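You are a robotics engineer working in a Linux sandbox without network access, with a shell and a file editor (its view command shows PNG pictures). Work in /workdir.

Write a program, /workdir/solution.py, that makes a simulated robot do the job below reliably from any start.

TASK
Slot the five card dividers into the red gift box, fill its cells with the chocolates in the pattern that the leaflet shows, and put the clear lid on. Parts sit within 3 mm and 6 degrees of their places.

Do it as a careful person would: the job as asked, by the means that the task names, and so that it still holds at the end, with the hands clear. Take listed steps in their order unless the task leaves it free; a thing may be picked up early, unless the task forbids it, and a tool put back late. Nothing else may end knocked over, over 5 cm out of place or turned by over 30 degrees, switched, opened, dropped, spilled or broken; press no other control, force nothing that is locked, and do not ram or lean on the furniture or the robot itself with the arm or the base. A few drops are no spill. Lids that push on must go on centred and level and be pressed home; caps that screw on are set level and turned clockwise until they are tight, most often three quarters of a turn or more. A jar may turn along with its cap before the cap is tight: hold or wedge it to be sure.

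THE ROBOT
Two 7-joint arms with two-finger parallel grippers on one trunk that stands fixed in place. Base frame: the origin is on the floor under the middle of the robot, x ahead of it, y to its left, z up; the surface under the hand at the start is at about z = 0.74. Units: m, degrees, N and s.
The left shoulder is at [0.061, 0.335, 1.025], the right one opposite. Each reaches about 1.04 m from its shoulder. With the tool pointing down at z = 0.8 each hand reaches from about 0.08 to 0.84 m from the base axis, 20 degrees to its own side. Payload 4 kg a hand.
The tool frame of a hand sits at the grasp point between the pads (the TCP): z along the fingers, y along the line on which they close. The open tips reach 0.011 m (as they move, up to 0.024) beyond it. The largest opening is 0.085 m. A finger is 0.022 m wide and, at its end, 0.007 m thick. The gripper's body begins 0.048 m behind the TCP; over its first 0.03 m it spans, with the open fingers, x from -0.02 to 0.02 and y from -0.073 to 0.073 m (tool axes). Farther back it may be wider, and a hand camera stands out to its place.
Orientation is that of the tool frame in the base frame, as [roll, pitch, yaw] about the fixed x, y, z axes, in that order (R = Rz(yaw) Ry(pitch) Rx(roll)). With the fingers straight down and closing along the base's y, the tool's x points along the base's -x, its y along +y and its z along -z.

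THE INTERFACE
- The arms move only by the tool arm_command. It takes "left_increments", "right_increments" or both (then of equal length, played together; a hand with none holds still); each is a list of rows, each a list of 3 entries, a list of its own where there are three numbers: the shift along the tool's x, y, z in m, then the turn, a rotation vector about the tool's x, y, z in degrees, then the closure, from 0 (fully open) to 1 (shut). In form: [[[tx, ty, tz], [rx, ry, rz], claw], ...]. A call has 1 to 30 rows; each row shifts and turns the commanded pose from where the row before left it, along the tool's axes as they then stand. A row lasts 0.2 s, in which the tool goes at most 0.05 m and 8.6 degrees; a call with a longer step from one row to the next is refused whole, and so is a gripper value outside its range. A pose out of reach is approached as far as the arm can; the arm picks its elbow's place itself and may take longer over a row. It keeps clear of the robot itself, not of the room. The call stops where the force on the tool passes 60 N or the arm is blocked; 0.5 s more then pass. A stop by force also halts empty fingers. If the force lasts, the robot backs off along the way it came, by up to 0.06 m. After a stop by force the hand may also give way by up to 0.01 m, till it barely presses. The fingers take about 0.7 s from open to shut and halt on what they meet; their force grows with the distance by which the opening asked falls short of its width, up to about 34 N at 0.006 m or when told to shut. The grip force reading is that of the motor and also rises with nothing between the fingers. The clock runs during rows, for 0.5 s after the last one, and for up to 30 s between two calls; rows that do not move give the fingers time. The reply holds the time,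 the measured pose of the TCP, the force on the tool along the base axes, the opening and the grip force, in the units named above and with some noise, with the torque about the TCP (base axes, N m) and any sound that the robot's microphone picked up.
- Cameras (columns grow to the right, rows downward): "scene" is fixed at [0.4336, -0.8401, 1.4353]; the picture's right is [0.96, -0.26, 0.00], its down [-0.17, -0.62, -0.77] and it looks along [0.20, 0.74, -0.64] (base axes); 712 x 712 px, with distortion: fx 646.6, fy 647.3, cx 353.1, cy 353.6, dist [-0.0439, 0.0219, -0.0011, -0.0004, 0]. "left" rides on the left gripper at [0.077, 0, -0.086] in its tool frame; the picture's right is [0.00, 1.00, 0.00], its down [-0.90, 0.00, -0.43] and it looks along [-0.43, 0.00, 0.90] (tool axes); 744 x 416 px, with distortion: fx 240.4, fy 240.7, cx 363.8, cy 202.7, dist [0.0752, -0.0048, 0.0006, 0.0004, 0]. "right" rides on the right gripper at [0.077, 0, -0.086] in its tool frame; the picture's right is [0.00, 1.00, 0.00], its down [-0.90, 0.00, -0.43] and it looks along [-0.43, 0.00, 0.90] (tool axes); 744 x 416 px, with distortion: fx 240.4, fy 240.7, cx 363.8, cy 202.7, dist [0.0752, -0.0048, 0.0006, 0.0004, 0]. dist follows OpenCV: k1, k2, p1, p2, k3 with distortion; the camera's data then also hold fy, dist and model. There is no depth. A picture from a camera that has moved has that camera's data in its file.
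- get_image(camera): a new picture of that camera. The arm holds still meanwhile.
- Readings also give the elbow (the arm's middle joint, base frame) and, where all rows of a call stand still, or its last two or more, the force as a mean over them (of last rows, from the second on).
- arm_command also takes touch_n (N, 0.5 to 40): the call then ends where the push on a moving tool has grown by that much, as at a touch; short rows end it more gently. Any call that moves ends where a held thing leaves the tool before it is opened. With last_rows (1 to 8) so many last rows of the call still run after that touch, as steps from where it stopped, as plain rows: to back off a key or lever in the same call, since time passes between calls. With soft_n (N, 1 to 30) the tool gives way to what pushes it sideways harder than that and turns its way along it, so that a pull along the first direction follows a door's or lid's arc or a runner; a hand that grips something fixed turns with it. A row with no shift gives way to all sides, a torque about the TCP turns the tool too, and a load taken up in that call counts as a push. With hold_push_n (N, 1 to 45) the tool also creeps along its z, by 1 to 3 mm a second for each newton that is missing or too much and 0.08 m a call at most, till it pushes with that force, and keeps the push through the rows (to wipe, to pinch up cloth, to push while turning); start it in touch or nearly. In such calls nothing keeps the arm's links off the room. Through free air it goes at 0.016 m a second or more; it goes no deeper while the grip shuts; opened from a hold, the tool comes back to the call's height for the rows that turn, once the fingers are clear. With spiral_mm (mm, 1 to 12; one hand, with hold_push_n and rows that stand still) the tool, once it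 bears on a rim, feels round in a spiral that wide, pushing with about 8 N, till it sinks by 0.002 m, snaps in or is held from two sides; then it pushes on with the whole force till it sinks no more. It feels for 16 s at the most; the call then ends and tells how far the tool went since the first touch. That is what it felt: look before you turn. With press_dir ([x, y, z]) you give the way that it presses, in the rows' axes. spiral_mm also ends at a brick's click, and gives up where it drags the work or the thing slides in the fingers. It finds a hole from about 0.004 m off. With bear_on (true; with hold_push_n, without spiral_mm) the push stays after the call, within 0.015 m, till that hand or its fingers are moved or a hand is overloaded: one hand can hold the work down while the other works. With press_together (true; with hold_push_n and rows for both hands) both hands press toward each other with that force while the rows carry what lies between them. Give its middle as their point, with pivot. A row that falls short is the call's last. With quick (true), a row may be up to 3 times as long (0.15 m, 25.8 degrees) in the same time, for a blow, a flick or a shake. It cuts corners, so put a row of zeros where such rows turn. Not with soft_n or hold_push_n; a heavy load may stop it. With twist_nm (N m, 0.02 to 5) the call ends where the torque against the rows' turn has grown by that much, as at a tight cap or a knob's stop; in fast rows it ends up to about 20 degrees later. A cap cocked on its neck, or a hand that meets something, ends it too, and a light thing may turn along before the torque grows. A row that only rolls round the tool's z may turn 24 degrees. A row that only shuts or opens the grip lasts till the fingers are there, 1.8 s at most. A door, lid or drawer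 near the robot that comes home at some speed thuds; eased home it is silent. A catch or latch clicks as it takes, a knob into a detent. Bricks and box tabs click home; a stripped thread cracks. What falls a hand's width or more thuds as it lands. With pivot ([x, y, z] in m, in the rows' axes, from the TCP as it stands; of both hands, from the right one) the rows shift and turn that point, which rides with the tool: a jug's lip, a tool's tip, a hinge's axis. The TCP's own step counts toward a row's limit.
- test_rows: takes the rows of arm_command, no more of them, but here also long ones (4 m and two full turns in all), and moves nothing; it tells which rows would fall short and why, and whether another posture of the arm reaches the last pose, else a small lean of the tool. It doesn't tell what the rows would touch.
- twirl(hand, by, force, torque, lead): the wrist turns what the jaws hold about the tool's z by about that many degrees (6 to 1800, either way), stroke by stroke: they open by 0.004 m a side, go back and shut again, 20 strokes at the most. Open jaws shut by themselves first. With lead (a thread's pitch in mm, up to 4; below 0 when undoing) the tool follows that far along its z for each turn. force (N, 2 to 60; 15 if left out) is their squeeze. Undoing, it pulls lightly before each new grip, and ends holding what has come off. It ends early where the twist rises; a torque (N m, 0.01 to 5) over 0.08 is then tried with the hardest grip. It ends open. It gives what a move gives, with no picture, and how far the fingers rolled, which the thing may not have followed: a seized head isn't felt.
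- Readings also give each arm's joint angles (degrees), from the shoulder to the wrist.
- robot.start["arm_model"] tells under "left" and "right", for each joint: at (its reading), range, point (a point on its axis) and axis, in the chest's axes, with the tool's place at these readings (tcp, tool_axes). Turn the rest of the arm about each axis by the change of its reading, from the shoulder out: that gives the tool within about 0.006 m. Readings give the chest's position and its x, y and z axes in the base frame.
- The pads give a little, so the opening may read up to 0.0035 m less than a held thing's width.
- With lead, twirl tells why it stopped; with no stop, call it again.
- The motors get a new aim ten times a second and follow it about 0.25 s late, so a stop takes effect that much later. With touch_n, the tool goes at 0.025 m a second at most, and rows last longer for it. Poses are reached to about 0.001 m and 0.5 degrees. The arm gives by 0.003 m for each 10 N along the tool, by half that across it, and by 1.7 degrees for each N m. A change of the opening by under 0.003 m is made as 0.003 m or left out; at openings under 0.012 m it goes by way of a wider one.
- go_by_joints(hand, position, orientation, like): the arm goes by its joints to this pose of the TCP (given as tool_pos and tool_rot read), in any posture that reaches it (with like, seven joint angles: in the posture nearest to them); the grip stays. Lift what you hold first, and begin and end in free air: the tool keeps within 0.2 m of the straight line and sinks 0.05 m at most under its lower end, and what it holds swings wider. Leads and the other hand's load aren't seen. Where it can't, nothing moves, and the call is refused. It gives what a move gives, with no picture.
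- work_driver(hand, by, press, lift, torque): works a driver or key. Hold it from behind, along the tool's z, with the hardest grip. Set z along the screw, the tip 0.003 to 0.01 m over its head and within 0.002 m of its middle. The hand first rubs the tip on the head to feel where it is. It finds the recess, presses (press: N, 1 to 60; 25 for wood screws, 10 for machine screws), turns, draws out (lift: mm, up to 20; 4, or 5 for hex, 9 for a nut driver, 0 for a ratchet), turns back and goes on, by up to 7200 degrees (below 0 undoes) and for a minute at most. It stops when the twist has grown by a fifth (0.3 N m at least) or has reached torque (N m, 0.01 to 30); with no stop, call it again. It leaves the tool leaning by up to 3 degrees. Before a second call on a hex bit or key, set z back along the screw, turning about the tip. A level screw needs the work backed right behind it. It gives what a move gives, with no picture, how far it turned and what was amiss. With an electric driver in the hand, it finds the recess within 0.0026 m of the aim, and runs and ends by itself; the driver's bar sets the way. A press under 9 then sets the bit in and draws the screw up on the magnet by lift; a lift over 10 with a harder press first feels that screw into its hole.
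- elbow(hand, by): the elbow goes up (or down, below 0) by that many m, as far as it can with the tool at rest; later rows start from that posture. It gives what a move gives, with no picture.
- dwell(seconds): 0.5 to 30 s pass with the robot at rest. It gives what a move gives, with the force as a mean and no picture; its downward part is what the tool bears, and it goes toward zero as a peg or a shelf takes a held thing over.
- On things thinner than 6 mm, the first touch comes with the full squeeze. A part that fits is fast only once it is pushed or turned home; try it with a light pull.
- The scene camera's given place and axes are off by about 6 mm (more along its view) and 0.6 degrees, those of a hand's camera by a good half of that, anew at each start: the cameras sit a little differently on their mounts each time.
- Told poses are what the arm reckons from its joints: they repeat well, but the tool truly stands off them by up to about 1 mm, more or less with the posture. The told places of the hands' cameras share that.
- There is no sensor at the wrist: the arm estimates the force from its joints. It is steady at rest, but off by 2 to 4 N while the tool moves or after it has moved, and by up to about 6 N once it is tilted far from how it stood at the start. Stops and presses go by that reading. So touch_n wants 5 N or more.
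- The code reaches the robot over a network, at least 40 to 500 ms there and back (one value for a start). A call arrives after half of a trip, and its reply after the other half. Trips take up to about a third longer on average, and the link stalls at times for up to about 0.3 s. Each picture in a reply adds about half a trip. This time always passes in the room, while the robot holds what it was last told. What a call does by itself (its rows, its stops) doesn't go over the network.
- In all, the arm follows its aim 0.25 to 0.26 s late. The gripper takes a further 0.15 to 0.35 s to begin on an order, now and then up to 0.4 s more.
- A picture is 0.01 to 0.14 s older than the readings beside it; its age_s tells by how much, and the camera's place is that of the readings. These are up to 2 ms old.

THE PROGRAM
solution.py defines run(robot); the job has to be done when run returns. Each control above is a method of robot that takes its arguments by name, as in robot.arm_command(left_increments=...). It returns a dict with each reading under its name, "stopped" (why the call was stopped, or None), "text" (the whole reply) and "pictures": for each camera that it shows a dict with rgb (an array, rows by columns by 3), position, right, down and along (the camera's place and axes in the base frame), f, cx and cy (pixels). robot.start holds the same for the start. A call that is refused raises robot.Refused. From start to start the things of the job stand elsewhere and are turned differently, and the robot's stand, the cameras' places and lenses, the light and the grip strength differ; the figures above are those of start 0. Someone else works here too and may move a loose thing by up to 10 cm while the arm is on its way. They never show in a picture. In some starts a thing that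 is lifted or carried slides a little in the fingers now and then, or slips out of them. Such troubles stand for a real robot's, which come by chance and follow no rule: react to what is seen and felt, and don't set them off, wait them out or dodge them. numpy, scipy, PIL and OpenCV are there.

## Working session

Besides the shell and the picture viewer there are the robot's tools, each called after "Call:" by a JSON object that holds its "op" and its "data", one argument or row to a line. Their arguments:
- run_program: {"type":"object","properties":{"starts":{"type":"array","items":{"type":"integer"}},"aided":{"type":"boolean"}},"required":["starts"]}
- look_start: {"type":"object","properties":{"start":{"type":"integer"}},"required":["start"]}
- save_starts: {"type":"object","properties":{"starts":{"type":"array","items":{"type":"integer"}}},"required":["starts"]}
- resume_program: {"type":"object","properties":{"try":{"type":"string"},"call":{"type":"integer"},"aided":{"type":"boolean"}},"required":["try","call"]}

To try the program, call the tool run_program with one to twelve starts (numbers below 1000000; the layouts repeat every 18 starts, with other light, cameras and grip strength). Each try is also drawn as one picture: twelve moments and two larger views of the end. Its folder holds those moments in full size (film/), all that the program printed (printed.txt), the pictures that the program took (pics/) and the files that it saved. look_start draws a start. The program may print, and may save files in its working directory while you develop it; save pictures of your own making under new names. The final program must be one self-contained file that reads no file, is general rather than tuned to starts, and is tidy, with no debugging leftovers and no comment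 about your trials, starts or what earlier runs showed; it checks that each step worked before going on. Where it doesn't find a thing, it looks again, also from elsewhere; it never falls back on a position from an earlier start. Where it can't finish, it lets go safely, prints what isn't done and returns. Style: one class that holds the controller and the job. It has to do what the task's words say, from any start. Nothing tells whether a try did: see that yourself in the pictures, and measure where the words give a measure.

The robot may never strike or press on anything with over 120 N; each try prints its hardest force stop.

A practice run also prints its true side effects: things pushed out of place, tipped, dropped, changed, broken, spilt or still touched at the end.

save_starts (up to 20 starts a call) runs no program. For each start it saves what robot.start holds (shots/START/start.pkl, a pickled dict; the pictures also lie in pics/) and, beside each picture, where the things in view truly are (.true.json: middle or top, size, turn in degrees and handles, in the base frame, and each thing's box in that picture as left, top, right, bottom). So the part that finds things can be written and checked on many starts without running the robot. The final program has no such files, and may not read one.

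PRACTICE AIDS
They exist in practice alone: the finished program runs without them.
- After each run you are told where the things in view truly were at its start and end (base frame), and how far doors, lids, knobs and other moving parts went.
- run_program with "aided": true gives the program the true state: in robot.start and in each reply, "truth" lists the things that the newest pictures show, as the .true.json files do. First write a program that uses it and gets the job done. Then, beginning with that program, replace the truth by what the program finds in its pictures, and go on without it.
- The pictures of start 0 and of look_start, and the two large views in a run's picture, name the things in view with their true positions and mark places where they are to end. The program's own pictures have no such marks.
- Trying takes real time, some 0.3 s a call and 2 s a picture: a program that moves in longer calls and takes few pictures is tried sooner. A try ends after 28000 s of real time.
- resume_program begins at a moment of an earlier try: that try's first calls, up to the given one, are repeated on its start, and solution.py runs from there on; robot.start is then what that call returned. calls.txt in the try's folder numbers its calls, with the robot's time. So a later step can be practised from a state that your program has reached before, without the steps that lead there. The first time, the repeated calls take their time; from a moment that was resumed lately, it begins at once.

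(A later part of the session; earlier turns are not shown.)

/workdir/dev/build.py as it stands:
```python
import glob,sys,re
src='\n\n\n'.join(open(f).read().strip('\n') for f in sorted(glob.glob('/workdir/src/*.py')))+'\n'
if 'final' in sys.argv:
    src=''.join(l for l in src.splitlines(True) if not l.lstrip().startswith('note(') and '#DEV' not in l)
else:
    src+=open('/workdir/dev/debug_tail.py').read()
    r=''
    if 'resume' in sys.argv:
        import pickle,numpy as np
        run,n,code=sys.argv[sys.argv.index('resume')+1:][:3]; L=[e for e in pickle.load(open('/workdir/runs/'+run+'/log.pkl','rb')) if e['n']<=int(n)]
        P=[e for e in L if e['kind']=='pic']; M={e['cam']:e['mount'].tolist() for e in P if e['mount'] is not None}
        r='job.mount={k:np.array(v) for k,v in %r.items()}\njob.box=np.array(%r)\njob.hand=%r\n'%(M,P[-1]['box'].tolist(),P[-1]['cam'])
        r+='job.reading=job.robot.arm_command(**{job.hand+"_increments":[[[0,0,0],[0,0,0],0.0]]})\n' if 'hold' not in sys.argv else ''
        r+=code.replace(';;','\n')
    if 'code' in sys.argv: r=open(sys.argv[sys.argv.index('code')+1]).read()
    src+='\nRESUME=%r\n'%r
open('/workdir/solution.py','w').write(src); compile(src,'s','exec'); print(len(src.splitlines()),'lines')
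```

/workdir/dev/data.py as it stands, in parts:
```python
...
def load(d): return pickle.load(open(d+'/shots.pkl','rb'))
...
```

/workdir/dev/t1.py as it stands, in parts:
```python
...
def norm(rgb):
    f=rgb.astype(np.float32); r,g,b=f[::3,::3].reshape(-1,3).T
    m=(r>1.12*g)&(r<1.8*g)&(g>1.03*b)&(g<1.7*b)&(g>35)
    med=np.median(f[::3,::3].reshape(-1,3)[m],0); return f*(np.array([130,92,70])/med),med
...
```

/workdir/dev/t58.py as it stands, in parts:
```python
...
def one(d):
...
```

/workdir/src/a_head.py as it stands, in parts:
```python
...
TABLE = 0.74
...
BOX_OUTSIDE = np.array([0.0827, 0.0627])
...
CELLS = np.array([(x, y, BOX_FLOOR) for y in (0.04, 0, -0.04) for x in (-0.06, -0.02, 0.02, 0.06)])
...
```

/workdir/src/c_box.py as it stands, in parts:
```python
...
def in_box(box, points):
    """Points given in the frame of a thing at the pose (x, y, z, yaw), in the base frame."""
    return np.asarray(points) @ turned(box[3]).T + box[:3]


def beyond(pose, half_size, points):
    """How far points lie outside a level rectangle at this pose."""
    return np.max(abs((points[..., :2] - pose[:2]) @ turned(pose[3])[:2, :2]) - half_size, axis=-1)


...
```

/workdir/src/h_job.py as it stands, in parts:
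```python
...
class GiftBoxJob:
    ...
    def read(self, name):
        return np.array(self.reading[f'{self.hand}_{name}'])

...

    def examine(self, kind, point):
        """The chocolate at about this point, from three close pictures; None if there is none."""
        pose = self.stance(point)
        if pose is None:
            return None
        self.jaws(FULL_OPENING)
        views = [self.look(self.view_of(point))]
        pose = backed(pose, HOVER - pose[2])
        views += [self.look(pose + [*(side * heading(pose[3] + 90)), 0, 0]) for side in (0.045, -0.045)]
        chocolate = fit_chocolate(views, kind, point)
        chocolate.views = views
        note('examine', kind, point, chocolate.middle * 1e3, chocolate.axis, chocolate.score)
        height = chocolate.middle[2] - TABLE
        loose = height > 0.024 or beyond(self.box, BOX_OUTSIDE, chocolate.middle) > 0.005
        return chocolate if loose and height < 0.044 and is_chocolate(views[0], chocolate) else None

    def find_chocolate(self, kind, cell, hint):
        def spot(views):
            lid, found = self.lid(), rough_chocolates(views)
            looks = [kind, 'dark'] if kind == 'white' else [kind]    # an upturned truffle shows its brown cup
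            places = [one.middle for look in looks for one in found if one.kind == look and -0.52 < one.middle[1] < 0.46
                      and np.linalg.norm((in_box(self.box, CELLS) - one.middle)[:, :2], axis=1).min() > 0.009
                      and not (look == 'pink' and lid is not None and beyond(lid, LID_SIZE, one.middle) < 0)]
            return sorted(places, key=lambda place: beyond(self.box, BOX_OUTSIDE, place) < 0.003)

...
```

Call:
{"op": "run_program", "data": {
  "starts": [2010,2011,2012,2013,2014,2015,2016,2017,2018,2019,2020,2021],
  "aided": true
}}

```text
start 2010: the program ran to its end; ended at 1098 s after 758 calls; force stops 0; side effects: none; picture: runs/045_start2010/film.png
truly, at the start (base frame, m): red gift box middle [0.646, 0.077, 0.751], turned -92.0 degrees; long card divider middle [0.644, 0.278, 0.756], turned -89.0 degrees; long card divider middle [0.58, 0.277, 0.756], turned -89.0 degrees; short card divider middle [0.516, 0.276, 0.756], turned -89.0 degrees; short card divider middle [0.548, 0.277, 0.756], turned -89.0 degrees; short card divider middle [0.612, 0.278, 0.756], turned -89.0 degrees; dark chocolate middle [0.775, -0.076, 0.757], turned -31.0 degrees; dark chocolate middle [0.811, -0.022, 0.752], turned -135.0 degrees; dark chocolate middle [0.668, -0.07, 0.764], turned -109.0 degrees; dark chocolate middle [0.513, 0.104, 0.752], turned -22.0 degrees; raspberry chocolate middle [0.747, -0.257, 0.763], turned -142.0 degrees; raspberry chocolate middle [0.513, -0.022, 0.751], turned -40.0 degrees; raspberry chocolate middle [0.674, -0.323, 0.751], turned -33.0 degrees; raspberry chocolate middle [0.756, -0.344, 0.751], turned -104.0 degrees; white truffle middle [0.588, -0.243, 0.764], turned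 -116.0 degrees; white truffle middle [0.577, -0.16, 0.764], turned 162.0 degrees
truly, at the end (base frame, m): red gift box middle [0.647, 0.076, 0.751], turned -92.0 degrees; long card divider middle [0.667, 0.075, 0.752], turned -92.0 degrees; long card divider middle [0.627, 0.076, 0.752], turned -92.0 degrees; short card divider middle [0.645, 0.035, 0.752], turned -1.0 degrees; short card divider middle [0.647, 0.075, 0.752], turned -1.0 degrees; short card divider middle [0.648, 0.116, 0.752], turned -1.0 degrees; dark chocolate middle [0.646, 0.054, 0.756], turned 24.0 degrees; dark chocolate middle [0.604, 0.019, 0.756], turned -145.0 degrees; dark chocolate middle [0.688, 0.136, 0.756], turned -91.0 degrees; dark chocolate middle [0.646, 0.096, 0.756], turned 27.0 degrees; raspberry chocolate middle [0.644, 0.015, 0.755], turned -139.0 degrees; raspberry chocolate middle [0.687, 0.095, 0.755], turned -5.0 degrees; raspberry chocolate middle [0.606, 0.057, 0.755], turned -66.0 degrees; raspberry chocolate middle [0.649, 0.136, 0.755], turned -91.0 degrees; white truffle middle [0.607, 0.098, 0.756], turned -145.0 degrees; white truffle middle [0.685, 0.054, 0.756], turned -150.0 degrees

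start 2011: the program ran to its end; ended at 748 s after 572 calls; force stops 0; side effects: none; picture: runs/045_start2011/film.png
truly, at the start (base frame, m): red gift box middle [0.536, 0.088, 0.751], turned -109.0 degrees; long card divider middle [0.725, 0.319, 0.756], turned -73.0 degrees; long card divider middle [0.664, 0.3, 0.756], turned -73.0 degrees; short card divider middle [0.603, 0.28, 0.756], turned -73.0 degrees; short card divider middle [0.633, 0.29, 0.756], turned -73.0 degrees; short card divider middle [0.694, 0.309, 0.756], turned -73.0 degrees; dark chocolate middle [0.735, -0.093, 0.752], turned -72.0 degrees; dark chocolate middle [0.758, -0.195, 0.752], turned -122.0 degrees; dark chocolate middle [0.563, -0.141, 0.764], turned 79.0 degrees; dark chocolate middle [0.731, -0.249, 0.752], turned 38.0 degrees; raspberry chocolate middle [0.503, -0.212, 0.751], turned -97.0 degrees; raspberry chocolate middle [0.464, -0.067, 0.751], turned 176.0 degrees; raspberry chocolate middle [0.569, -0.06, 0.751], turned 140.0 degrees; raspberry chocolate middle [0.644, -0.293, 0.763], turned -118.0 degrees; white truffle middle [0.57, -0.382, 0.752], turned -153.0 degrees; white truffle middle [0.459, -0.283, 0.752], turned -60.0 degrees
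truly, at the end (base frame, m): red gift box middle [0.537, 0.088, 0.751], turned -109.0 degrees; long card divider middle [0.556, 0.081, 0.752], turned -110.0 degrees; long card divider middle [0.517, 0.095, 0.752], turned -109.0 degrees; short card divider middle [0.55, 0.126, 0.752], turned -20.0 degrees; short card divider middle [0.523, 0.05, 0.752], turned -19.0 degrees; dark chocolate middle [0.593, 0.132, 0.756], turned -81.0 degrees; dark chocolate middle [0.53, 0.07, 0.756], turned -126.0 degrees; dark chocolate middle [0.543, 0.108, 0.756], turned 68.0 degrees; dark chocolate middle [0.478, 0.045, 0.756], turned 68.0 degrees; raspberry chocolate middle [0.493, 0.083, 0.755], turned -74.0 degrees; raspberry chocolate middle [0.517, 0.032, 0.755], turned 170.0 degrees; raspberry chocolate middle [0.556, 0.145, 0.755], turned 130.0 degrees; raspberry chocolate middle [0.581, 0.093, 0.755], turned -121.0 degrees; white truffle middle [0.568, 0.057, 0.756], turned 172.0 degrees; white truffle middle [0.505, 0.12, 0.756], turned -64.0 degrees; gold praline middle [0.519, 0.158, 0.756], turned -109.0 degrees

start 2012: the program ran to its end; ended at 1158 s after 627 calls; force stops 0; side effects: none; picture: runs/045_start2012/film.png
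truly, at the start (base frame, m): red gift box middle [0.435, 0.193, 0.751], turned 109.0 degrees; long card divider middle [0.733, 0.3, 0.756], turned -74.0 degrees; long card divider middle [0.671, 0.283, 0.756], turned -74.0 degrees; short card divider middle [0.609, 0.266, 0.756], turned -74.0 degrees; short card divider middle [0.64, 0.275, 0.756], turned -74.0 degrees; short card divider middle [0.702, 0.292, 0.756], turned -74.0 degrees; dark chocolate middle [0.488, -0.195, 0.752], turned -128.0 degrees; dark chocolate middle [0.729, -0.191, 0.752], turned 91.0 degrees; dark chocolate middle [0.505, -0.026, 0.752], turned -37.0 degrees; dark chocolate middle [0.563, -0.376, 0.752], turned 7.0 degrees; raspberry chocolate middle [0.572, -0.018, 0.751], turned -56.0 degrees; raspberry chocolate middle [0.734, -0.36, 0.751], turned -123.0 degrees; raspberry chocolate middle [0.73, -0.093, 0.751], turned 177.0 degrees; raspberry chocolate middle [0.474, -0.321, 0.751], turned -115.0 degrees; white truffle middle [0.781, -0.31, 0.754], turned -118.0 degrees; white truffle middle [0.565, -0.262, 0.764], turned 109.0 degrees
truly, at the end (base frame, m): red gift box middle [0.435, 0.193, 0.751], turned 109.0 degrees; long card divider middle [0.454, 0.199, 0.752], turned -71.0 degrees; long card divider middle [0.415, 0.187, 0.752], turned -71.0 degrees; short card divider middle [0.434, 0.193, 0.752], turned -161.0 degrees; short card divider middle [0.421, 0.231, 0.752], turned -162.0 degrees; short card divider middle [0.447, 0.155, 0.752], turned -161.0 degrees; dark chocolate middle [0.417, 0.125, 0.756], turned -131.0 degrees; dark chocolate middle [0.427, 0.213, 0.756], turned 67.0 degrees; dark chocolate middle [0.441, 0.175, 0.756], turned -36.0 degrees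; dark chocolate middle [0.454, 0.263, 0.756], turned 18.0 degrees; raspberry chocolate middle [0.404, 0.162, 0.755], turned -51.0 degrees; raspberry chocolate middle [0.467, 0.225, 0.755], turned -77.0 degrees; raspberry chocolate middle [0.415, 0.25, 0.755], turned 178.0 degrees; raspberry chocolate middle [0.454, 0.136, 0.755], turned -110.0 degrees; white truffle middle [0.479, 0.189, 0.756], turned -160.0 degrees; white truffle middle [0.391, 0.2, 0.756], turned 106.0 degrees

start 2013: the program ran to its end; ended at 931 s after 620 calls; force stops 0; side effects: none; picture: runs/045_start2013/film.png
truly, at the start (base frame, m): red gift box middle [0.485, 0.173, 0.751], turned -1.0 degrees; long card divider middle [0.633, 0.414, 0.756], turned -59.0 degrees; long card divider middle [0.579, 0.381, 0.756], turned -59.0 degrees; short card divider middle [0.524, 0.348, 0.756], turned -59.0 degrees; short card divider middle [0.551, 0.365, 0.756], turned -59.0 degrees; short card divider middle [0.606, 0.398, 0.756], turned -59.0 degrees; dark chocolate middle [0.76, -0.105, 0.752], turned -37.0 degrees; dark chocolate middle [0.475, -0.022, 0.752], turned 177.0 degrees; dark chocolate middle [0.556, -0.012, 0.752], turned -58.0 degrees; dark chocolate middle [0.502, -0.101, 0.752], turned -175.0 degrees; raspberry chocolate middle [0.648, -0.01, 0.751], turned -14.0 degrees; raspberry chocolate middle [0.49, -0.143, 0.751], turned -171.0 degrees; raspberry chocolate middle [0.501, -0.329, 0.751], turned -22.0 degrees; raspberry chocolate middle [0.463, -0.212, 0.751], turned 136.0 degrees; white truffle middle [0.694, -0.098, 0.764], turned -23.0 degrees; white truffle middle [0.693, -0.295, 0.764], turned -139.0 degrees
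truly, at the end (base frame, m): red gift box middle [0.486, 0.173, 0.751], turned -2.0 degrees; long card divider middle [0.485, 0.153, 0.752], turned -2.0 degrees; long card divider middle [0.486, 0.193, 0.752], turned -2.0 degrees; short card divider middle [0.486, 0.173, 0.752], turned -91.0 degrees; short card divider middle [0.526, 0.171, 0.752], turned -92.0 degrees; short card divider middle [0.445, 0.174, 0.752], turned -91.0 degrees; dark chocolate middle [0.506, 0.171, 0.756], turned -29.0 degrees; dark chocolate middle [0.427, 0.216, 0.756], turned 176.0 degrees; dark chocolate middle [0.546, 0.131, 0.756], turned -33.0 degrees; dark chocolate middle [0.465, 0.173, 0.756], turned -152.0 degrees; raspberry chocolate middle [0.546, 0.172, 0.755], turned -8.0 degrees; raspberry chocolate middle [0.468, 0.213, 0.755], turned -152.0 degrees; raspberry chocolate middle [0.505, 0.132, 0.755], turned -19.0 degrees; raspberry chocolate middle [0.426, 0.174, 0.755], turned 142.0 degrees; white truffle middle [0.507, 0.211, 0.756], turned -22.0 degrees; white truffle middle [0.465, 0.132, 0.756], turned -134.0 degrees

start 2014: the program ran to its end; ended at 742 s after 557 calls; force stops 0; side effects: none; picture: runs/045_start2014/film.png
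truly, at the start (base frame, m): red gift box middle [0.552, 0.091, 0.751], turned -177.0 degrees; long card divider middle [0.591, 0.347, 0.756], turned -106.0 degrees; long card divider middle [0.529, 0.365, 0.756], turned -106.0 degrees; short card divider middle [0.467, 0.382, 0.756], turned -106.0 degrees; short card divider middle [0.498, 0.373, 0.756], turned -106.0 degrees; short card divider middle [0.56, 0.356, 0.756], turned -106.0 degrees; dark chocolate middle [0.486, 0.209, 0.752], turned 150.0 degrees; dark chocolate middle [0.747, 0.049, 0.752], turned -83.0 degrees; dark chocolate middle [0.74, -0.291, 0.752], turned -137.0 degrees; dark chocolate middle [0.535, -0.21, 0.764], turned 72.0 degrees; raspberry chocolate middle [0.768, -0.213, 0.751], turned 129.0 degrees; raspberry chocolate middle [0.568, -0.086, 0.763], turned -85.0 degrees; raspberry chocolate middle [0.678, 0.132, 0.751], turned 180.0 degrees; raspberry chocolate middle [0.477, -0.281, 0.751], turned -55.0 degrees; white truffle middle [0.598, -0.314, 0.752], turned -48.0 degrees; white truffle middle [0.577, -0.264, 0.752], turned -119.0 degrees
truly, at the end (base frame, m): red gift box middle [0.551, 0.091, 0.751], turned -177.0 degrees; long card divider middle [0.55, 0.111, 0.752], turned -178.0 degrees; long card divider middle [0.551, 0.071, 0.752], turned -177.0 degrees; short card divider middle [0.591, 0.093, 0.752], turned -89.0 degrees; short card divider middle [0.51, 0.089, 0.752], turned -88.0 degrees; short card divider middle [0.55, 0.091, 0.752], turned -88.0 degrees; dark chocolate middle [0.571, 0.092, 0.756], turned 153.0 degrees; dark chocolate middle [0.612, 0.053, 0.756], turned -47.0 degrees; dark chocolate middle [0.531, 0.09, 0.756], turned -142.0 degrees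; dark chocolate middle [0.489, 0.127, 0.756], turned 51.0 degrees; raspberry chocolate middle [0.572, 0.053, 0.755], turned 106.0 degrees; raspberry chocolate middle [0.49, 0.088, 0.755], turned -88.0 degrees; raspberry chocolate middle [0.61, 0.093, 0.755], turned -148.0 degrees; raspberry chocolate middle [0.528, 0.13, 0.755], turned -79.0 degrees; white truffle middle [0.533, 0.051, 0.756], turned -55.0 degrees; white truffle middle [0.569, 0.131, 0.756], turned -71.0 degrees

start 2015: the program ran to its end; ended at 787 s after 594 calls; force stops 0; side effects: none; picture: runs/045_start2015/film.png
truly, at the start (base frame, m): red gift box middle [0.539, 0.114, 0.751], turned 91.0 degrees; long card divider middle [0.63, 0.398, 0.756], turned -70.0 degrees; long card divider middle [0.57, 0.376, 0.756], turned -70.0 degrees; short card divider middle [0.509, 0.354, 0.756], turned -70.0 degrees; short card divider middle [0.54, 0.365, 0.756], turned -70.0 degrees; short card divider middle [0.6, 0.387, 0.756], turned -70.0 degrees; dark chocolate middle [0.475, -0.032, 0.752], turned 177.0 degrees; dark chocolate middle [0.7, -0.345, 0.752], turned -71.0 degrees; dark chocolate middle [0.56, -0.19, 0.764], turned 115.0 degrees; dark chocolate middle [0.603, -0.085, 0.764], turned 113.0 degrees; raspberry chocolate middle [0.692, -0.02, 0.751], turned -6.0 degrees; raspberry chocolate middle [0.724, -0.16, 0.756], turned -51.0 degrees; raspberry chocolate middle [0.454, -0.159, 0.751], turned 80.0 degrees; raspberry chocolate middle [0.556, -0.072, 0.763], turned 92.0 degrees; white truffle middle [0.488, -0.224, 0.752], turned -126.0 degrees; white truffle middle [0.498, -0.102, 0.752], turned -43.0 degrees
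truly, at the end (base frame, m): red gift box middle [0.538, 0.113, 0.751], turned 91.0 degrees; long card divider middle [0.558, 0.114, 0.752], turned -89.0 degrees; long card divider middle [0.518, 0.112, 0.752], turned -89.0 degrees; short card divider middle [0.537, 0.153, 0.752], turned 3.0 degrees; short card divider middle [0.539, 0.072, 0.752], turned 2.0 degrees; dark chocolate middle [0.539, 0.093, 0.756], turned 178.0 degrees; dark chocolate middle [0.577, 0.174, 0.756], turned -135.0 degrees; dark chocolate middle [0.5, 0.053, 0.756], turned 91.0 degrees; dark chocolate middle [0.538, 0.134, 0.756], turned 111.0 degrees; raspberry chocolate middle [0.578, 0.133, 0.755], turned 22.0 degrees; raspberry chocolate middle [0.539, 0.054, 0.755], turned -88.0 degrees; raspberry chocolate middle [0.498, 0.093, 0.755], turned 77.0 degrees; raspberry chocolate middle [0.537, 0.174, 0.755], turned 93.0 degrees; white truffle middle [0.498, 0.133, 0.756], turned -143.0 degrees; white truffle middle [0.579, 0.095, 0.756], turned -83.0 degrees; gold praline middle [0.497, 0.172, 0.756], turned 5.0 degrees

start 2016: the program ran to its end; ended at 912 s after 655 calls; force stops 0; side effects: none; picture: runs/045_start2016/film.png
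truly, at the start (base frame, m): red gift box middle [0.578, 0.036, 0.751], turned 180.0 degrees; long card divider middle [0.621, 0.327, 0.756], turned -98.0 degrees; long card divider middle [0.558, 0.336, 0.756], turned -98.0 degrees; short card divider middle [0.494, 0.344, 0.756], turned -98.0 degrees; short card divider middle [0.526, 0.34, 0.756], turned -98.0 degrees; short card divider middle [0.589, 0.331, 0.756], turned -98.0 degrees; dark chocolate middle [0.464, -0.36, 0.752], turned 159.0 degrees; dark chocolate middle [0.599, -0.319, 0.764], turned 15.0 degrees; dark chocolate middle [0.741, -0.057, 0.752], turned 70.0 degrees; dark chocolate middle [0.636, -0.22, 0.764], turned 30.0 degrees; raspberry chocolate middle [0.659, -0.368, 0.751], turned -161.0 degrees; raspberry chocolate middle [0.739, -0.319, 0.751], turned -47.0 degrees; raspberry chocolate middle [0.602, -0.398, 0.751], turned 58.0 degrees; raspberry chocolate middle [0.521, -0.313, 0.763], turned -77.0 degrees; white truffle middle [0.759, -0.172, 0.752], turned -136.0 degrees; white truffle middle [0.537, -0.409, 0.752], turned -176.0 degrees
truly, at the end (base frame, m): red gift box middle [0.577, 0.038, 0.751], turned -180.0 degrees; long card divider middle [0.577, 0.059, 0.752], turned -180.0 degrees; long card divider middle [0.577, 0.018, 0.752], turned -180.0 degrees; short card divider middle [0.617, 0.038, 0.752], turned -91.0 degrees; short card divider middle [0.577, 0.039, 0.752], turned -91.0 degrees; short card divider middle [0.537, 0.038, 0.752], turned -90.0 degrees; dark chocolate middle [0.517, 0.077, 0.756], turned 133.0 degrees; dark chocolate middle [0.556, 0.038, 0.756], turned 21.0 degrees; dark chocolate middle [0.636, -0.002, 0.756], turned 63.0 degrees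; dark chocolate middle [0.596, 0.038, 0.756], turned 28.0 degrees; raspberry chocolate middle [0.517, 0.038, 0.755], turned -124.0 degrees; raspberry chocolate middle [0.637, 0.038, 0.755], turned -72.0 degrees; raspberry chocolate middle [0.597, -0.002, 0.755], turned 58.0 degrees; raspberry chocolate middle [0.556, 0.079, 0.755], turned -70.0 degrees; white truffle middle [0.597, 0.077, 0.756], turned -87.0 degrees; white truffle middle [0.557, -0.002, 0.756], turned 150.0 degrees

start 2017: the program ran to its end; ended at 784 s after 604 calls; force stops 0; side effects: none; picture: runs/045_start2017/film.png
truly, at the start (base frame, m): red gift box middle [0.614, 0.083, 0.751], turned 51.0 degrees; long card divider middle [0.801, 0.337, 0.756], turned -108.0 degrees; long card divider middle [0.74, 0.357, 0.756], turned -108.0 degrees; short card divider middle [0.679, 0.377, 0.756], turned -108.0 degrees; short card divider middle [0.71, 0.367, 0.756], turned -108.0 degrees; short card divider middle [0.77, 0.347, 0.756], turned -108.0 degrees; dark chocolate middle [0.61, -0.15, 0.764], turned -55.0 degrees; dark chocolate middle [0.728, -0.352, 0.752], turned 116.0 degrees; dark chocolate middle [0.54, -0.242, 0.752], turned 12.0 degrees; dark chocolate middle [0.764, 0.0, 0.752], turned -151.0 degrees; raspberry chocolate middle [0.533, -0.178, 0.751], turned 125.0 degrees; raspberry chocolate middle [0.786, -0.174, 0.751], turned 44.0 degrees; raspberry chocolate middle [0.677, -0.142, 0.763], turned -47.0 degrees; raspberry chocolate middle [0.784, -0.09, 0.751], turned -169.0 degrees; white truffle middle [0.677, -0.353, 0.753], turned -117.0 degrees; white truffle middle [0.599, -0.231, 0.764], turned -78.0 degrees
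truly, at the end (base frame, m): red gift box middle [0.615, 0.082, 0.751], turned 51.0 degrees; long card divider middle [0.631, 0.069, 0.752], turned -129.0 degrees; long card divider middle [0.6, 0.095, 0.752], turned -129.0 degrees; short card divider middle [0.615, 0.082, 0.752], turned -39.0 degrees; short card divider middle [0.641, 0.114, 0.752], turned -39.0 degrees; short card divider middle [0.59, 0.051, 0.752], turned -39.0 degrees; dark chocolate middle [0.684, 0.104, 0.756], turned -123.0 degrees; dark chocolate middle [0.628, 0.096, 0.756], turned 111.0 degrees; dark chocolate middle [0.547, 0.06, 0.756], turned 53.0 degrees; dark chocolate middle [0.603, 0.066, 0.756], turned -117.0 degrees; raspberry chocolate middle [0.571, 0.091, 0.755], turned 89.0 degrees; raspberry chocolate middle [0.654, 0.128, 0.755], turned 38.0 degrees; raspberry chocolate middle [0.577, 0.035, 0.755], turned -50.0 degrees; raspberry chocolate middle [0.658, 0.072, 0.755], turned -157.0 degrees; white truffle middle [0.633, 0.041, 0.756], turned 101.0 degrees; white truffle middle [0.597, 0.122, 0.756], turned -37.0 degrees

start 2018: the program ran to its end; ended at 949 s after 611 calls; force stops 0; side effects: none; picture: runs/045_start2018/film.png
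truly, at the start (base frame, m): red gift box middle [0.643, 0.061, 0.751], turned 1.0 degrees; long card divider middle [0.681, 0.295, 0.756], turned -69.0 degrees; long card divider middle [0.621, 0.272, 0.756], turned -69.0 degrees; short card divider middle [0.562, 0.249, 0.756], turned -69.0 degrees; short card divider middle [0.592, 0.261, 0.756], turned -69.0 degrees; short card divider middle [0.651, 0.284, 0.756], turned -69.0 degrees; dark chocolate middle [0.491, 0.06, 0.752], turned 150.0 degrees; dark chocolate middle [0.502, -0.178, 0.752], turned 83.0 degrees; dark chocolate middle [0.678, -0.257, 0.764], turned -107.0 degrees; dark chocolate middle [0.506, 0.013, 0.752], turned -95.0 degrees; raspberry chocolate middle [0.548, -0.328, 0.751], turned -180.0 degrees; raspberry chocolate middle [0.645, -0.311, 0.763], turned -64.0 degrees; raspberry chocolate middle [0.658, -0.066, 0.753], turned -2.0 degrees; raspberry chocolate middle [0.789, -0.272, 0.751], turned -175.0 degrees; white truffle middle [0.724, -0.079, 0.752], turned 44.0 degrees; white truffle middle [0.781, -0.05, 0.752], turned 42.0 degrees
truly, at the end (base frame, m): red gift box middle [0.643, 0.062, 0.751], turned 0.0 degrees; long card divider middle [0.643, 0.042, 0.752], turned 0.0 degrees; long card divider middle [0.642, 0.082, 0.752], turned 0.0 degrees; short card divider middle [0.683, 0.062, 0.752], turned -89.0 degrees; short card divider middle [0.642, 0.062, 0.752], turned -90.0 degrees; short card divider middle [0.602, 0.061, 0.752], turned -90.0 degrees; dark chocolate middle [0.704, 0.021, 0.756], turned 124.0 degrees; dark chocolate middle [0.622, 0.06, 0.756], turned 92.0 degrees; dark chocolate middle [0.662, 0.062, 0.756], turned -70.0 degrees; dark chocolate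 middle [0.582, 0.1, 0.756], turned -68.0 degrees; raspberry chocolate middle [0.663, 0.021, 0.755], turned 179.0 degrees; raspberry chocolate middle [0.582, 0.061, 0.755], turned -66.0 degrees; raspberry chocolate middle [0.622, 0.101, 0.755], turned -90.0 degrees; raspberry chocolate middle [0.703, 0.06, 0.755], turned -128.0 degrees; white truffle middle [0.662, 0.101, 0.756], turned 0.0 degrees; white truffle middle [0.623, 0.02, 0.756], turned 60.0 degrees

start 2019: the program ran to its end; ended at 1125 s after 734 calls; force stops 0; side effects: none; picture: runs/045_start2019/film.png
truly, at the start (base frame, m): red gift box middle [0.625, 0.086, 0.751], turned -91.0 degrees; long card divider middle [0.607, 0.351, 0.756], turned -93.0 degrees; long card divider middle [0.544, 0.354, 0.756], turned -93.0 degrees; short card divider middle [0.48, 0.358, 0.756], turned -93.0 degrees; short card divider middle [0.512, 0.356, 0.756], turned -93.0 degrees; short card divider middle [0.576, 0.352, 0.756], turned -93.0 degrees; dark chocolate middle [0.531, -0.323, 0.752], turned 61.0 degrees; dark chocolate middle [0.549, -0.11, 0.752], turned 143.0 degrees; dark chocolate middle [0.614, 0.209, 0.752], turned 6.0 degrees; dark chocolate middle [0.787, -0.159, 0.752], turned 14.0 degrees; raspberry chocolate middle [0.506, 0.062, 0.751], turned 128.0 degrees; raspberry chocolate middle [0.578, -0.052, 0.763], turned 55.0 degrees; raspberry chocolate middle [0.746, -0.258, 0.763], turned 82.0 degrees; raspberry chocolate middle [0.534, -0.234, 0.751], turned 92.0 degrees; white truffle middle [0.807, -0.041, 0.752], turned -107.0 degrees; white truffle middle [0.713, -0.092, 0.764], turned -85.0 degrees
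truly, at the end (base frame, m): red gift box middle [0.626, 0.085, 0.751], turned -90.0 degrees; long card divider middle [0.606, 0.086, 0.752], turned -90.0 degrees; long card divider middle [0.646, 0.084, 0.752], turned -90.0 degrees; short card divider middle [0.626, 0.045, 0.752], turned 178.0 degrees; short card divider middle [0.626, 0.125, 0.752], turned 178.0 degrees; short card divider middle [0.626, 0.085, 0.752], turned 178.0 degrees; dark chocolate middle [0.586, 0.024, 0.756], turned 29.0 degrees; dark chocolate middle [0.626, 0.105, 0.756], turned -175.0 degrees; dark chocolate middle [0.626, 0.065, 0.756], turned -6.0 degrees; dark chocolate middle [0.666, 0.145, 0.756], turned 62.0 degrees; raspberry chocolate middle [0.585, 0.066, 0.755], turned 131.0 degrees; raspberry chocolate middle [0.626, 0.145, 0.755], turned 60.0 degrees; raspberry chocolate middle [0.666, 0.106, 0.755], turned 151.0 degrees; raspberry chocolate middle [0.625, 0.025, 0.755], turned 92.0 degrees; white truffle middle [0.667, 0.065, 0.756], turned -101.0 degrees; white truffle middle [0.587, 0.106, 0.756], turned -83.0 degrees

start 2020: the program ran to its end; ended at 941 s after 563 calls; force stops 0; side effects: none; picture: runs/045_start2020/film.png
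truly, at the start (base frame, m): red gift box middle [0.584, 0.142, 0.751], turned -89.0 degrees; long card divider middle [0.656, 0.358, 0.756], turned -74.0 degrees; long card divider middle [0.594, 0.341, 0.756], turned -74.0 degrees; short card divider middle [0.533, 0.323, 0.756], turned -74.0 degrees; short card divider middle [0.564, 0.332, 0.756], turned -74.0 degrees; short card divider middle [0.625, 0.349, 0.756], turned -74.0 degrees; dark chocolate middle [0.443, -0.071, 0.752], turned 41.0 degrees; dark chocolate middle [0.583, -0.093, 0.764], turned -108.0 degrees; dark chocolate middle [0.459, 0.223, 0.752], turned -5.0 degrees; dark chocolate middle [0.449, 0.053, 0.752], turned -159.0 degrees; raspberry chocolate middle [0.456, -0.003, 0.751], turned 87.0 degrees; raspberry chocolate middle [0.637, -0.21, 0.763], turned -71.0 degrees; raspberry chocolate middle [0.508, -0.3, 0.751], turned -129.0 degrees; raspberry chocolate middle [0.539, -0.23, 0.763], turned -81.0 degrees; white truffle middle [0.737, -0.095, 0.752], turned -43.0 degrees; white truffle middle [0.508, -0.158, 0.764], turned 65.0 degrees
truly, at the end (base frame, m): red gift box middle [0.585, 0.142, 0.751], turned -89.0 degrees; long card divider middle [0.606, 0.141, 0.752], turned -89.0 degrees; long card divider middle [0.565, 0.141, 0.752], turned -89.0 degrees; short card divider middle [0.585, 0.182, 0.752], turned 0.0 degrees; short card divider middle [0.585, 0.141, 0.752], turned 0.0 degrees; short card divider middle [0.586, 0.101, 0.752], turned 0.0 degrees; dark chocolate middle [0.548, 0.082, 0.756], turned 48.0 degrees; dark chocolate middle [0.585, 0.161, 0.756], turned -178.0 degrees; dark chocolate middle [0.624, 0.203, 0.756], turned 23.0 degrees; dark chocolate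 middle [0.587, 0.122, 0.756], turned -148.0 degrees; raspberry chocolate middle [0.587, 0.082, 0.755], turned 89.0 degrees; raspberry chocolate middle [0.546, 0.121, 0.755], turned -76.0 degrees; raspberry chocolate middle [0.624, 0.162, 0.755], turned -132.0 degrees; raspberry chocolate middle [0.585, 0.201, 0.755], turned -28.0 degrees; white truffle middle [0.544, 0.162, 0.756], turned -48.0 degrees; white truffle middle [0.625, 0.123, 0.756], turned 53.0 degrees

start 2021: the program ran to its end; ended at 896 s after 624 calls; force stops 0; side effects: none; picture: runs/045_start2021/film.png
truly, at the start (base frame, m): red gift box middle [0.508, 0.084, 0.751], turned 135.0 degrees; long card divider middle [0.786, 0.298, 0.756], turned -57.0 degrees; long card divider middle [0.732, 0.264, 0.756], turned -57.0 degrees; short card divider middle [0.678, 0.229, 0.756], turned -57.0 degrees; short card divider middle [0.705, 0.247, 0.756], turned -57.0 degrees; short card divider middle [0.759, 0.281, 0.756], turned -57.0 degrees; dark chocolate middle [0.659, -0.17, 0.764], turned 141.0 degrees; dark chocolate middle [0.486, -0.199, 0.752], turned 105.0 degrees; dark chocolate middle [0.575, -0.177, 0.764], turned -92.0 degrees; dark chocolate middle [0.709, -0.447, 0.752], turned 5.0 degrees; raspberry chocolate middle [0.543, -0.308, 0.751], turned 64.0 degrees; raspberry chocolate middle [0.795, -0.436, 0.751], turned 159.0 degrees; raspberry chocolate middle [0.816, -0.163, 0.751], turned 112.0 degrees; raspberry chocolate middle [0.722, -0.349, 0.763], turned 108.0 degrees; white truffle middle [0.804, -0.292, 0.752], turned -124.0 degrees; white truffle middle [0.794, -0.384, 0.752], turned -146.0 degrees
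truly, at the end (base frame, m): red gift box middle [0.508, 0.084, 0.751], turned 136.0 degrees; long card divider middle [0.495, 0.069, 0.752], turned -44.0 degrees; long card divider middle [0.522, 0.098, 0.752], turned -44.0 degrees; short card divider middle [0.48, 0.112, 0.752], turned -133.0 degrees; short card divider middle [0.537, 0.055, 0.752], turned -134.0 degrees; dark chocolate middle [0.493, 0.154, 0.756], turned 151.0 degrees; dark chocolate middle [0.494, 0.098, 0.756], turned 143.0 degrees; dark chocolate middle [0.523, 0.013, 0.756], turned -76.0 degrees; dark chocolate middle [0.523, 0.069, 0.756], turned 45.0 degrees; raspberry chocolate middle [0.495, 0.041, 0.755], turned 81.0 degrees; raspberry chocolate middle [0.522, 0.126, 0.755], turned 163.0 degrees; raspberry chocolate middle [0.465, 0.125, 0.755], turned 75.0 degrees; raspberry chocolate middle [0.55, 0.042, 0.755], turned 134.0 degrees; white truffle middle [0.466, 0.068, 0.756], turned -125.0 degrees; white truffle middle [0.55, 0.097, 0.756], turned -143.0 degrees; gold praline middle [0.438, 0.095, 0.756], turned 65.0 degrees
```

```bash
cd /workdir/dev; python rep.py 045
```

```text
== 045_start2010
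52 held long divider [1.077, -0.513, 0.0, 0.187] True 6.8
213 cell 5 dark ('dark', np.True_) [-6.4, 5.6]
219 centre [-0.522, 0.539, -0.37, 0.214, 0.1] 0.0 21.0 2.5 0.0
293 centre [-0.026, -0.045, 0.53, 0.199, -0.3] 0.0 23.8 4.4 0.0
355 cell 8 gold ('gold', np.True_) [-1.2, -2.3]
362 centre [0.237, -0.291, 0.192, 0.344, -0.0] -3.0 24.1 4.6 0.0
381 gripped 22.0 [-0.0, 0.0, 20.2]
485 examine pink [0.577, 0.034, 0.757] [606.2, 58.5, 762.8] [-0.13, -0.179, -0.975] 0.825
491 examine pink [0.578, 0.074, 0.757] [605.2, 57.9, 760.0] [0.021, -0.077, -0.997] 0.862
503 examine pink [0.664, 0.163, 0.757] [648.7, 136.7, 762.7] [0.837, 0.332, -0.435] 0.897
509 examine pink [0.634, 0.164, 0.757] [646.0, 135.3, 762.4] [-0.886, -0.385, 0.259] 0.882
539 examine pink [0.702, 0.159, 0.757] [706.4, 152.1, 748.0] [-0.0, -0.992, 0.129] 0.208
559 examine pink [0.708, 0.128, 0.757] [705.5, 152.0, 748.0] [-0.0, -0.992, -0.129] 0.152
664 centre [-0.491, 0.015, -0.363, -0.022, 0.1] -15.0 25.8 6.9 0.0
677 cell 11 dark ('dark', np.True_) [1.7, 2.0]
687 centre [-0.669, 0.56, 0.03, -0.114, 0.1] 0.0 23.3 4.2 0.0
746 held lid [-0.1, 1.0, 0.0, 3.7] True 3.6
END t=1098 cpu=130
drops d1.8 d8.5 d1.3 d2.3 g1.0 g2.6 p0.0 p1.0 p0.6 p0.7 w0.9 w2.4 | pushes 5 | worst final 2.0 | surveys 3
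== 045_start2011
271 examine gold [0.733, -0.33, 0.757] [734.7, -329.7, 754.4] [0.989, 0.148, 0.0] 1.1
282 stage [0.4, -0.1, 0.8, -80.0, -62.0] 0.0 1.0
287 touch -0.235
326 examine gold [0.664, -0.364, 0.757] [662.6, -364.6, 758.5] [-0.081, -0.567, 0.82] 1.1
335 stage [0.6, -0.0, 0.8, -120.0, 4.9] 3.0 1.0
339 touch 1.3
END t=748 cpu=80
drops d1.3 d0.6 d1.1 d0.8 g0.6 g0.9 p1.1 p0.0 p0.9 p0.6 w0.9 w0.9 | pushes 0 | worst final 1.2 | surveys 2
== 045_start2012
166 gripped 22.0 [0.5, -0.0, 20.6]
253 cell 6 dark ('dark', np.True_) [2.5, 0.2]
260 centre [0.109, -0.137, 0.13, -0.061, 0.3] 0.0 21.4 2.6 0.0
282 examine dark [0.771, -0.288, 0.757] [784.8, -309.6, 748.2] [0.132, 0.0, -0.991] 0.383
357 centre [-0.599, 0.34, -0.264, 0.2, 0.1] 0.0 23.1 3.7 0.0
535 examine white [0.78, -0.311, 0.757] [781.9, -309.2, 756.0] [-0.945, 0.24, 0.221] 0.755
535 grip 4.8 [0.8, -0.3, 0.8, -184.3, -55.0] 22.0
544 JOINTS None [-2.8, 16.0, -18.3, 97.5, 5.4, 67.2, -16.9] 1014.1
546 stage [0.5, 0.1, 0.8, -200.0, 22.0] 0.0 1.0
551 touch 1.8
END t=1158 cpu=99
drops d1.1 d1.3 d2.5 d1.8 g2.1 g0.8 p0.6 p1.1 p0.0 p1.3 w0.8 w1.1 | pushes 2 | worst final 1.9 | surveys 3
== 045_start2013
185 grip 4.6 [0.5, -0.1, 0.8, -160.0, 0.0] None
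217 STOPPED stopped in row 5 (right hand): the held thing left the tool; the commanded pose is now the measured one
275 examine dark [0.527, 0.087, 0.757] [526.7, 92.3, 754.4] [0.268, 0.824, -0.5] 0.592
275 grip 10.3 [0.5, 0.1, 0.8, -88.0, -60.0] -60
288 stage [0.4, -0.0, 0.8, -80.0, -60.0] 0.0 1.0
293 touch 1.3
303 examine dark [0.392, 0.004, 0.752] [392.5, 4.2, 753.9] [-0.129, 0.992, 0.0] 0.758
315 stage [0.4, -0.0, 0.8, -80.0, -60.0] 0.0 1.0
320 touch 0.465
END t=931 cpu=93
drops d1.8 d0.8 d1.0 d1.5 g1.6 g0.8 p0.7 p0.6 p0.7 p1.3 w1.0 w1.6 | pushes 0 | worst final 1.8 | surveys 3
== 045_start2014
517 bite lid 0.0 [0.8, 0.3, 0.8, 184.2, -3.0]
522 lying lid None None None
535 lying lid None None None
END t=742 cpu=79
drops d0.8 d0.0 d0.8 d0.6 g1.0 g1.1 p0.8 p0.4 p0.8 p1.1 w0.8 w0.9 | pushes 0 | worst final 1.1 | surveys 3
== 045_start2015
33 pressed long divider -1.3 [2.6, -1.5, 0.0]
351 examine pink [0.724, -0.159, 0.757] [725.9, -159.0, 759.0] [0.539, 0.0, 0.842] 1.4
362 stage [0.4, -0.1, 0.8, -200.0, -32.6] 0.0 1.0
366 touch 2.1
END t=787 cpu=103
drops d1.0 d1.3 d1.4 d0.9 g0.0 g0.4 p1.8 p1.0 p0.8 p1.1 w0.7 w1.2 | pushes 0 | worst final 1.6 | surveys 3
== 045_start2016
27 seat long divider 8.9 [-0.1, 1.9, 3.0]
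30 seat long divider 8.8 [0.2, 0.9, 0.3]
55 STOPPED stopped in row 4 (left hand): the held thing left the tool; the commanded pose is now the measured one
63 after long divider None None None
75 stray long divider [560.1, 282.6, 758.8] [0.361, 0.923, 0.134] [0.035, -0.157, 0.987] 0.676 [49.6, 11.7]
170 held short divider [-0.885, -1.11, 0.0, -0.577] True 15.6
337 examine gold [0.526, -0.075, 0.757] [526.4, -72.5, 755.2] [0.129, 0.992, 0.0] 1.1
348 stage [0.4, -0.0, 0.8, -80.0, -62.0] 0.0 1.0
354 touch -0.267
540 STOPPED stopped in row 6 (right hand): the held thing left the tool; the commanded pose is now the measured one
555 examine white [0.506, -0.296, 0.757] [538.8, -276.7, 769.2] [0.503, -0.12, 0.856] 0.647
566 stage [0.5, -0.1, 0.8, -20.0, 1.1] 0.0 1.0
572 touch -1.6
642 held lid [-0.5, -2.0, 0.0, 1.9] True 2.9
END t=912 cpu=89
drops d0.8 d1.1 d0.7 d1.1 g1.7 g1.3 p1.3 p0.7 p0.8 p0.4 w1.8 w0.6 | pushes 0 | worst final 1.8 | surveys 4
== 045_start2017
53 seat long divider 10.4 [-0.1, 1.4, 4.9]
280 cell 3 gold ('gold', np.True_) [-2.4, 2.5]
287 centre [-0.273, -0.842, -0.495, 0.314, -0.1] -9.0 24.5 4.9 0.0
292 cell 3 gold ('gold', np.True_) [-1.8, 1.8]
299 centre [0.273, -0.141, 0.505, 0.044, 0.3] -9.0 25.5 6.5 1.5
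425 centre [-0.251, 0.38, 0.067, -0.205, 0.1] 0.0 21.3 2.8 0.0
470 centre [-0.963, -0.122, -0.556, -0.084, -0.1] -6.0 21.9 3.2 0.0
507 examine white [0.674, -0.348, 0.757] [676.2, -354.4, 753.8] [0.0, 0.82, -0.573] 0.447
507 grip 5.3 [0.7, -0.3, 0.8, -90.0, 30.0] -62.0
517 stage [0.5, -0.0, 0.8, -100.0, -62.0] 0.0 1.0
523 touch 3.8
END t=784 cpu=81
drops d0.5 d0.7 d1.5 d1.3 g3.5 g0.5 p1.1 p0.5 p2.4 p2.4 w0.3 w0.5 | pushes 4 | worst final 2.2 | surveys 2
== 045_start2018
252 centre [0.575, -0.693, -0.39, -0.073, -0.1] -6.0 24.1 5.1 0.0
319 examine pink [0.658, -0.068, 0.757] [659.1, -65.6, 755.5] [0.0, 0.992, -0.129] 1.2
328 stage [0.4, 0.0, 0.8, -100.0, -62.0] 0.0 1.0
334 touch 0.578
340 JOINTS None [-1.8, 16.0, -17.0, 97.5, 4.9, 67.1, -16.4] 540.5
492 gripped 22.4 [-0.1, 0.0, 19.2]
552 cell 9 white ('white', np.True_) [-0.7, -5.0]
557 centre [-0.37, -0.527, -0.224, -0.256, -0.2] 0.0 23.1 3.6 0.0
END t=949 cpu=95
drops d1.1 d1.3 d1.0 d2.4 g0.4 g0.8 p0.0 p1.0 p1.7 p1.4 w1.1 w5.0 | pushes 2 | worst final 1.8 | surveys 3
== 045_start2019
92 after short divider [0.9, -0.2, 0.0, -2.1] True 2.0
127 STOPPED stopped in row 5 (left hand): the held thing left the tool; the commanded pose is now the measured one
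134 after short divider None None None
146 stray short divider [505.3, 298.7, 756.8] [0.308, 0.939, 0.152] [-0.038, -0.147, 0.988] 0.632 [5.9, 6.1]
152 STOPPED stopped in row 3 (left hand): the held thing left the tool; the commanded pose is now the measured one
159 after short divider None None None
171 stray short divider [511.9, 301.0, 750.9] [0.284, 0.949, 0.136] [0.958, -0.286, -0.001] 0.945 [62.9, 3.7]
175 edge height 0.098 [0.5, 0.3, 0.8, 73.4, 0.0] False
177 edges 15.9 19.9
180 JOINTS None [37.7, 58.6, 1.1, 119.8, 0.3, -88.2, 89.1] 269.2
180 meeting [0.6, -0.1, 0.9, 60.6] [37.7, 58.6, 1.1, 119.8, 0.3, -88.2, 89.1] [0.3469, 0.115, 1.244]
188 JOINTS None [-2.1, 16.0, -17.2, 97.4, 4.8, 67.3, -16.3] 292.3
326 cell 11 dark ('dark', np.True_) [2.2, 2.0]
335 centre [-0.259, 0.282, 0.53, -0.032, -0.2] 0.0 23.8 4.7 0.0
347 centre [-0.254, 0.398, 0.23, -0.157, 0.2] 0.0 23.5 4.4 1.2
440 centre [0.217, -0.16, -0.233, 0.145, -0.2] 0.0 23.1 3.7 0.0
512 examine pink [0.621, -0.001, 0.757] [623.8, 26.3, 759.5] [0.326, 0.0, 0.945] 0.919
518 examine pink [0.677, -0.001, 0.757] [683.9, 9.3, 748.0] [-0.066, 0.964, -0.259] 0.184
530 examine pink [0.606, 0.174, 0.757] [626.2, 145.4, 760.6] [0.054, 0.287, 0.956] 0.855
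536 examine pink [0.644, -0.002, 0.757] [623.7, 26.6, 760.1] [0.375, 0.0, 0.927] 0.98
548 examine pink [0.682, 0.171, 0.757] [684.2, 163.4, 748.5] [-0.0, -1.0, 0.0] 0.221
566 examine pink [0.56, 0.064, 0.757] [584.7, 66.0, 760.0] [0.249, 0.249, 0.936] 0.86
572 examine pink [0.629, 0.168, 0.757] [625.7, 145.6, 758.6] [0.256, 0.114, 0.96] 1.0
590 examine pink [0.688, 0.149, 0.757] [685.4, 162.4, 748.0] [-0.0, -1.0, 0.0] 0.174
END t=1125 cpu=120
drops d1.3 d0.8 d0.4 d3.0 g0.0 g1.0 p2.0 p0.8 p0.5 p1.3 w0.5 w1.4 | pushes 3 | worst final 1.5 | surveys 5
== 045_start2020
60 pressed long divider -1.2 [0.3, -0.5, 2.3]
267 examine gold [0.633, 0.031, 0.757] [633.5, 36.6, 755.0] [0.259, 0.966, 0.0] 1.0
267 grip 5.5 [0.6, 0.0, 0.8, 265.0, 0.0] -62.0
276 stage [0.4, 0.2, 0.8, 260.0, -62.0] 0.0 1.0
282 touch 0.281
481 centre [-0.032, -0.084, -0.524, -0.13, 0.1] 0.0 22.8 3.3 0.0
END t=941 cpu=80
drops d1.6 d1.7 d1.1 d0.7 g0.8 g1.3 p0.4 p0.0 p0.7 p1.5 w2.0 w0.9 | pushes 1 | worst final 2.1 | surveys 2
== 045_start2021
20 STOPPED stopped in row 3 (left hand): the held thing left the tool; the commanded pose is now the measured one
26 after long divider None None None
38 stray long divider [785.5, 298.5, 755.4] [-0.549, 0.836, 0.022] [0.09, 0.032, 0.995] 0.79 [32.3, 16.9]
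127 seat short divider 16.3 [0.4, 2.6, 1.6]
391 centre [0.553, 0.412, -0.533, -0.1, -0.0] 0.0 22.7 2.9 0.0
414 STOPPED stopped in row 4 (right hand): the held thing left the tool; the commanded pose is now the measured one
453 examine pink [0.467, 0.03, 0.757] [495.0, 38.7, 755.8] [-0.097, 0.0, -0.995] 0.908
485 centre [-0.63, -0.275, -0.433, 0.13, -0.3] 0.0 22.9 3.4 0.0
587 STOPPED stopped in row 3 (right hand): the held thing left the tool; the commanded pose is now the measured one
592 after lid None None None
END t=896 cpu=83
drops d1.0 d1.0 d0.7 d0.0 g1.6 g0.5 p0.5 p2.0 p1.0 p2.3 w1.3 w1.5 | pushes 2 | worst final 1.8 | surveys 4
```

```bash
cd /workdir; python - <<'E'
p='src/h_job.py'
s=open(p).read()
s=s.replace("""        height = chocolate.middle[2] - TABLE
        loose = height > 0.024 or beyond(self.box, BOX_OUTSIDE, chocolate.middle) > 0.005
""","""        height = chocolate.middle[2] - TABLE
        perched = height > (0.024 if self.off_cells(chocolate.middle) else 0.031)
        loose = perched or beyond(self.box, BOX_OUTSIDE, chocolate.middle) > 0.005
""")
s=s.replace("""                      and np.linalg.norm((in_box(self.box, CELLS) - one.middle)[:, :2], axis=1).min() > 0.009
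""","""                      and self.off_cells(one.middle)
""")
s=s.replace("""    def examine(self, kind, point):""","""    def off_cells(self, point):
        return np.linalg.norm((in_box(self.box, CELLS) - point)[:, :2], axis=1).min() > 0.009

    def examine(self, kind, point):""")
open(p,'w').write(s)
E
python dev/build.py; cat > dev/rep4.py <<'E'
"""One line a run."""
import sys,pickle,numpy as np,glob
for run in sorted(sum([glob.glob('/workdir/runs/'+r+'*') for r in sys.argv[1:]],[])):
    L=pickle.load(open(run+'/log.pkl','rb')); out=[]; final={}; rel=False; lid=None; pushes=0; no=0
    for e in L:
        if e['kind']!='note': continue
        a=e['args']; k=a[0]; n=e['n']
        if k=='STOPPED': out.append('%d:%s'%(n,'SLIP' if 'held' in a[1] else a[1][:80]))
        if k=='TEXT' and not any('TEXT' in o for o in out): out.append('%d:TEXT %s'%(n,a[1][:70]))
        if k in('REFUSED','NOTFOUND','stray','edges','meeting'): out.append('%d:%s'%(n,k))
        if k=='FAILED': out.append('%d:FAILED %s'%(n,a[1].splitlines()[-1]))
        if k=='after':
            if a[1]=='lid': lid=a[2] is not None and np.round([*a[2][:2],a[2][3],a[4]]).astype(int).tolist()
            elif a[2] is not None and (np.abs(a[2]).max()>2.5 or a[4]>6): out.append('%d:after%s'%(n,np.round([*a[2],a[4]]).tolist()))
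        if k=='pressed' and abs(a[2])>1.6: out.append('%d:pressed%.1f'%(n,a[2]))
        if k=='seat' and abs(a[2]-(0 if a[1]=='lid' else 7))>(1.5 if a[1]=='lid' else 4): out.append('%d:seat%s%.0f'%(n,a[1][:2],a[2]))
        if k=='bite' and a[2]<1: out.append('%d:miss%s'%(n,a[1][:2]))
        if k=='gripped' and not 23.5<a[1]<28.5: out.append('%d:G%.0f'%(n,a[1]))
        if k=='touch' and a[1]>4: out.append('%d:touch%.0f'%(n,a[1]))
        if k=='release': rel=True
        if k=='pushed': pushes+=1
        if k=='cell':
            ok=a[3] and a[3][0]==a[2] and a[3][1]
            if (a[3] is not None or rel) and not ok: out.append('%d:c%d%s=%s'%(n,a[1],a[2][0],a[3] and str(a[3][0])[0]+'~'*(not a[3][1])))
            if ok: final[a[1]]=np.linalg.norm(a[4])
            rel=False
    s=' '.join(out); print(run.split('start')[-1],'cells',len(final),'worst %.1f'%max(final.values(),default=0),'push',pushes,'lid',lid,'|',s if len(s)<700 else s[:550]+' ... '+s[-120:])
E
```

```text
1765 lines
```

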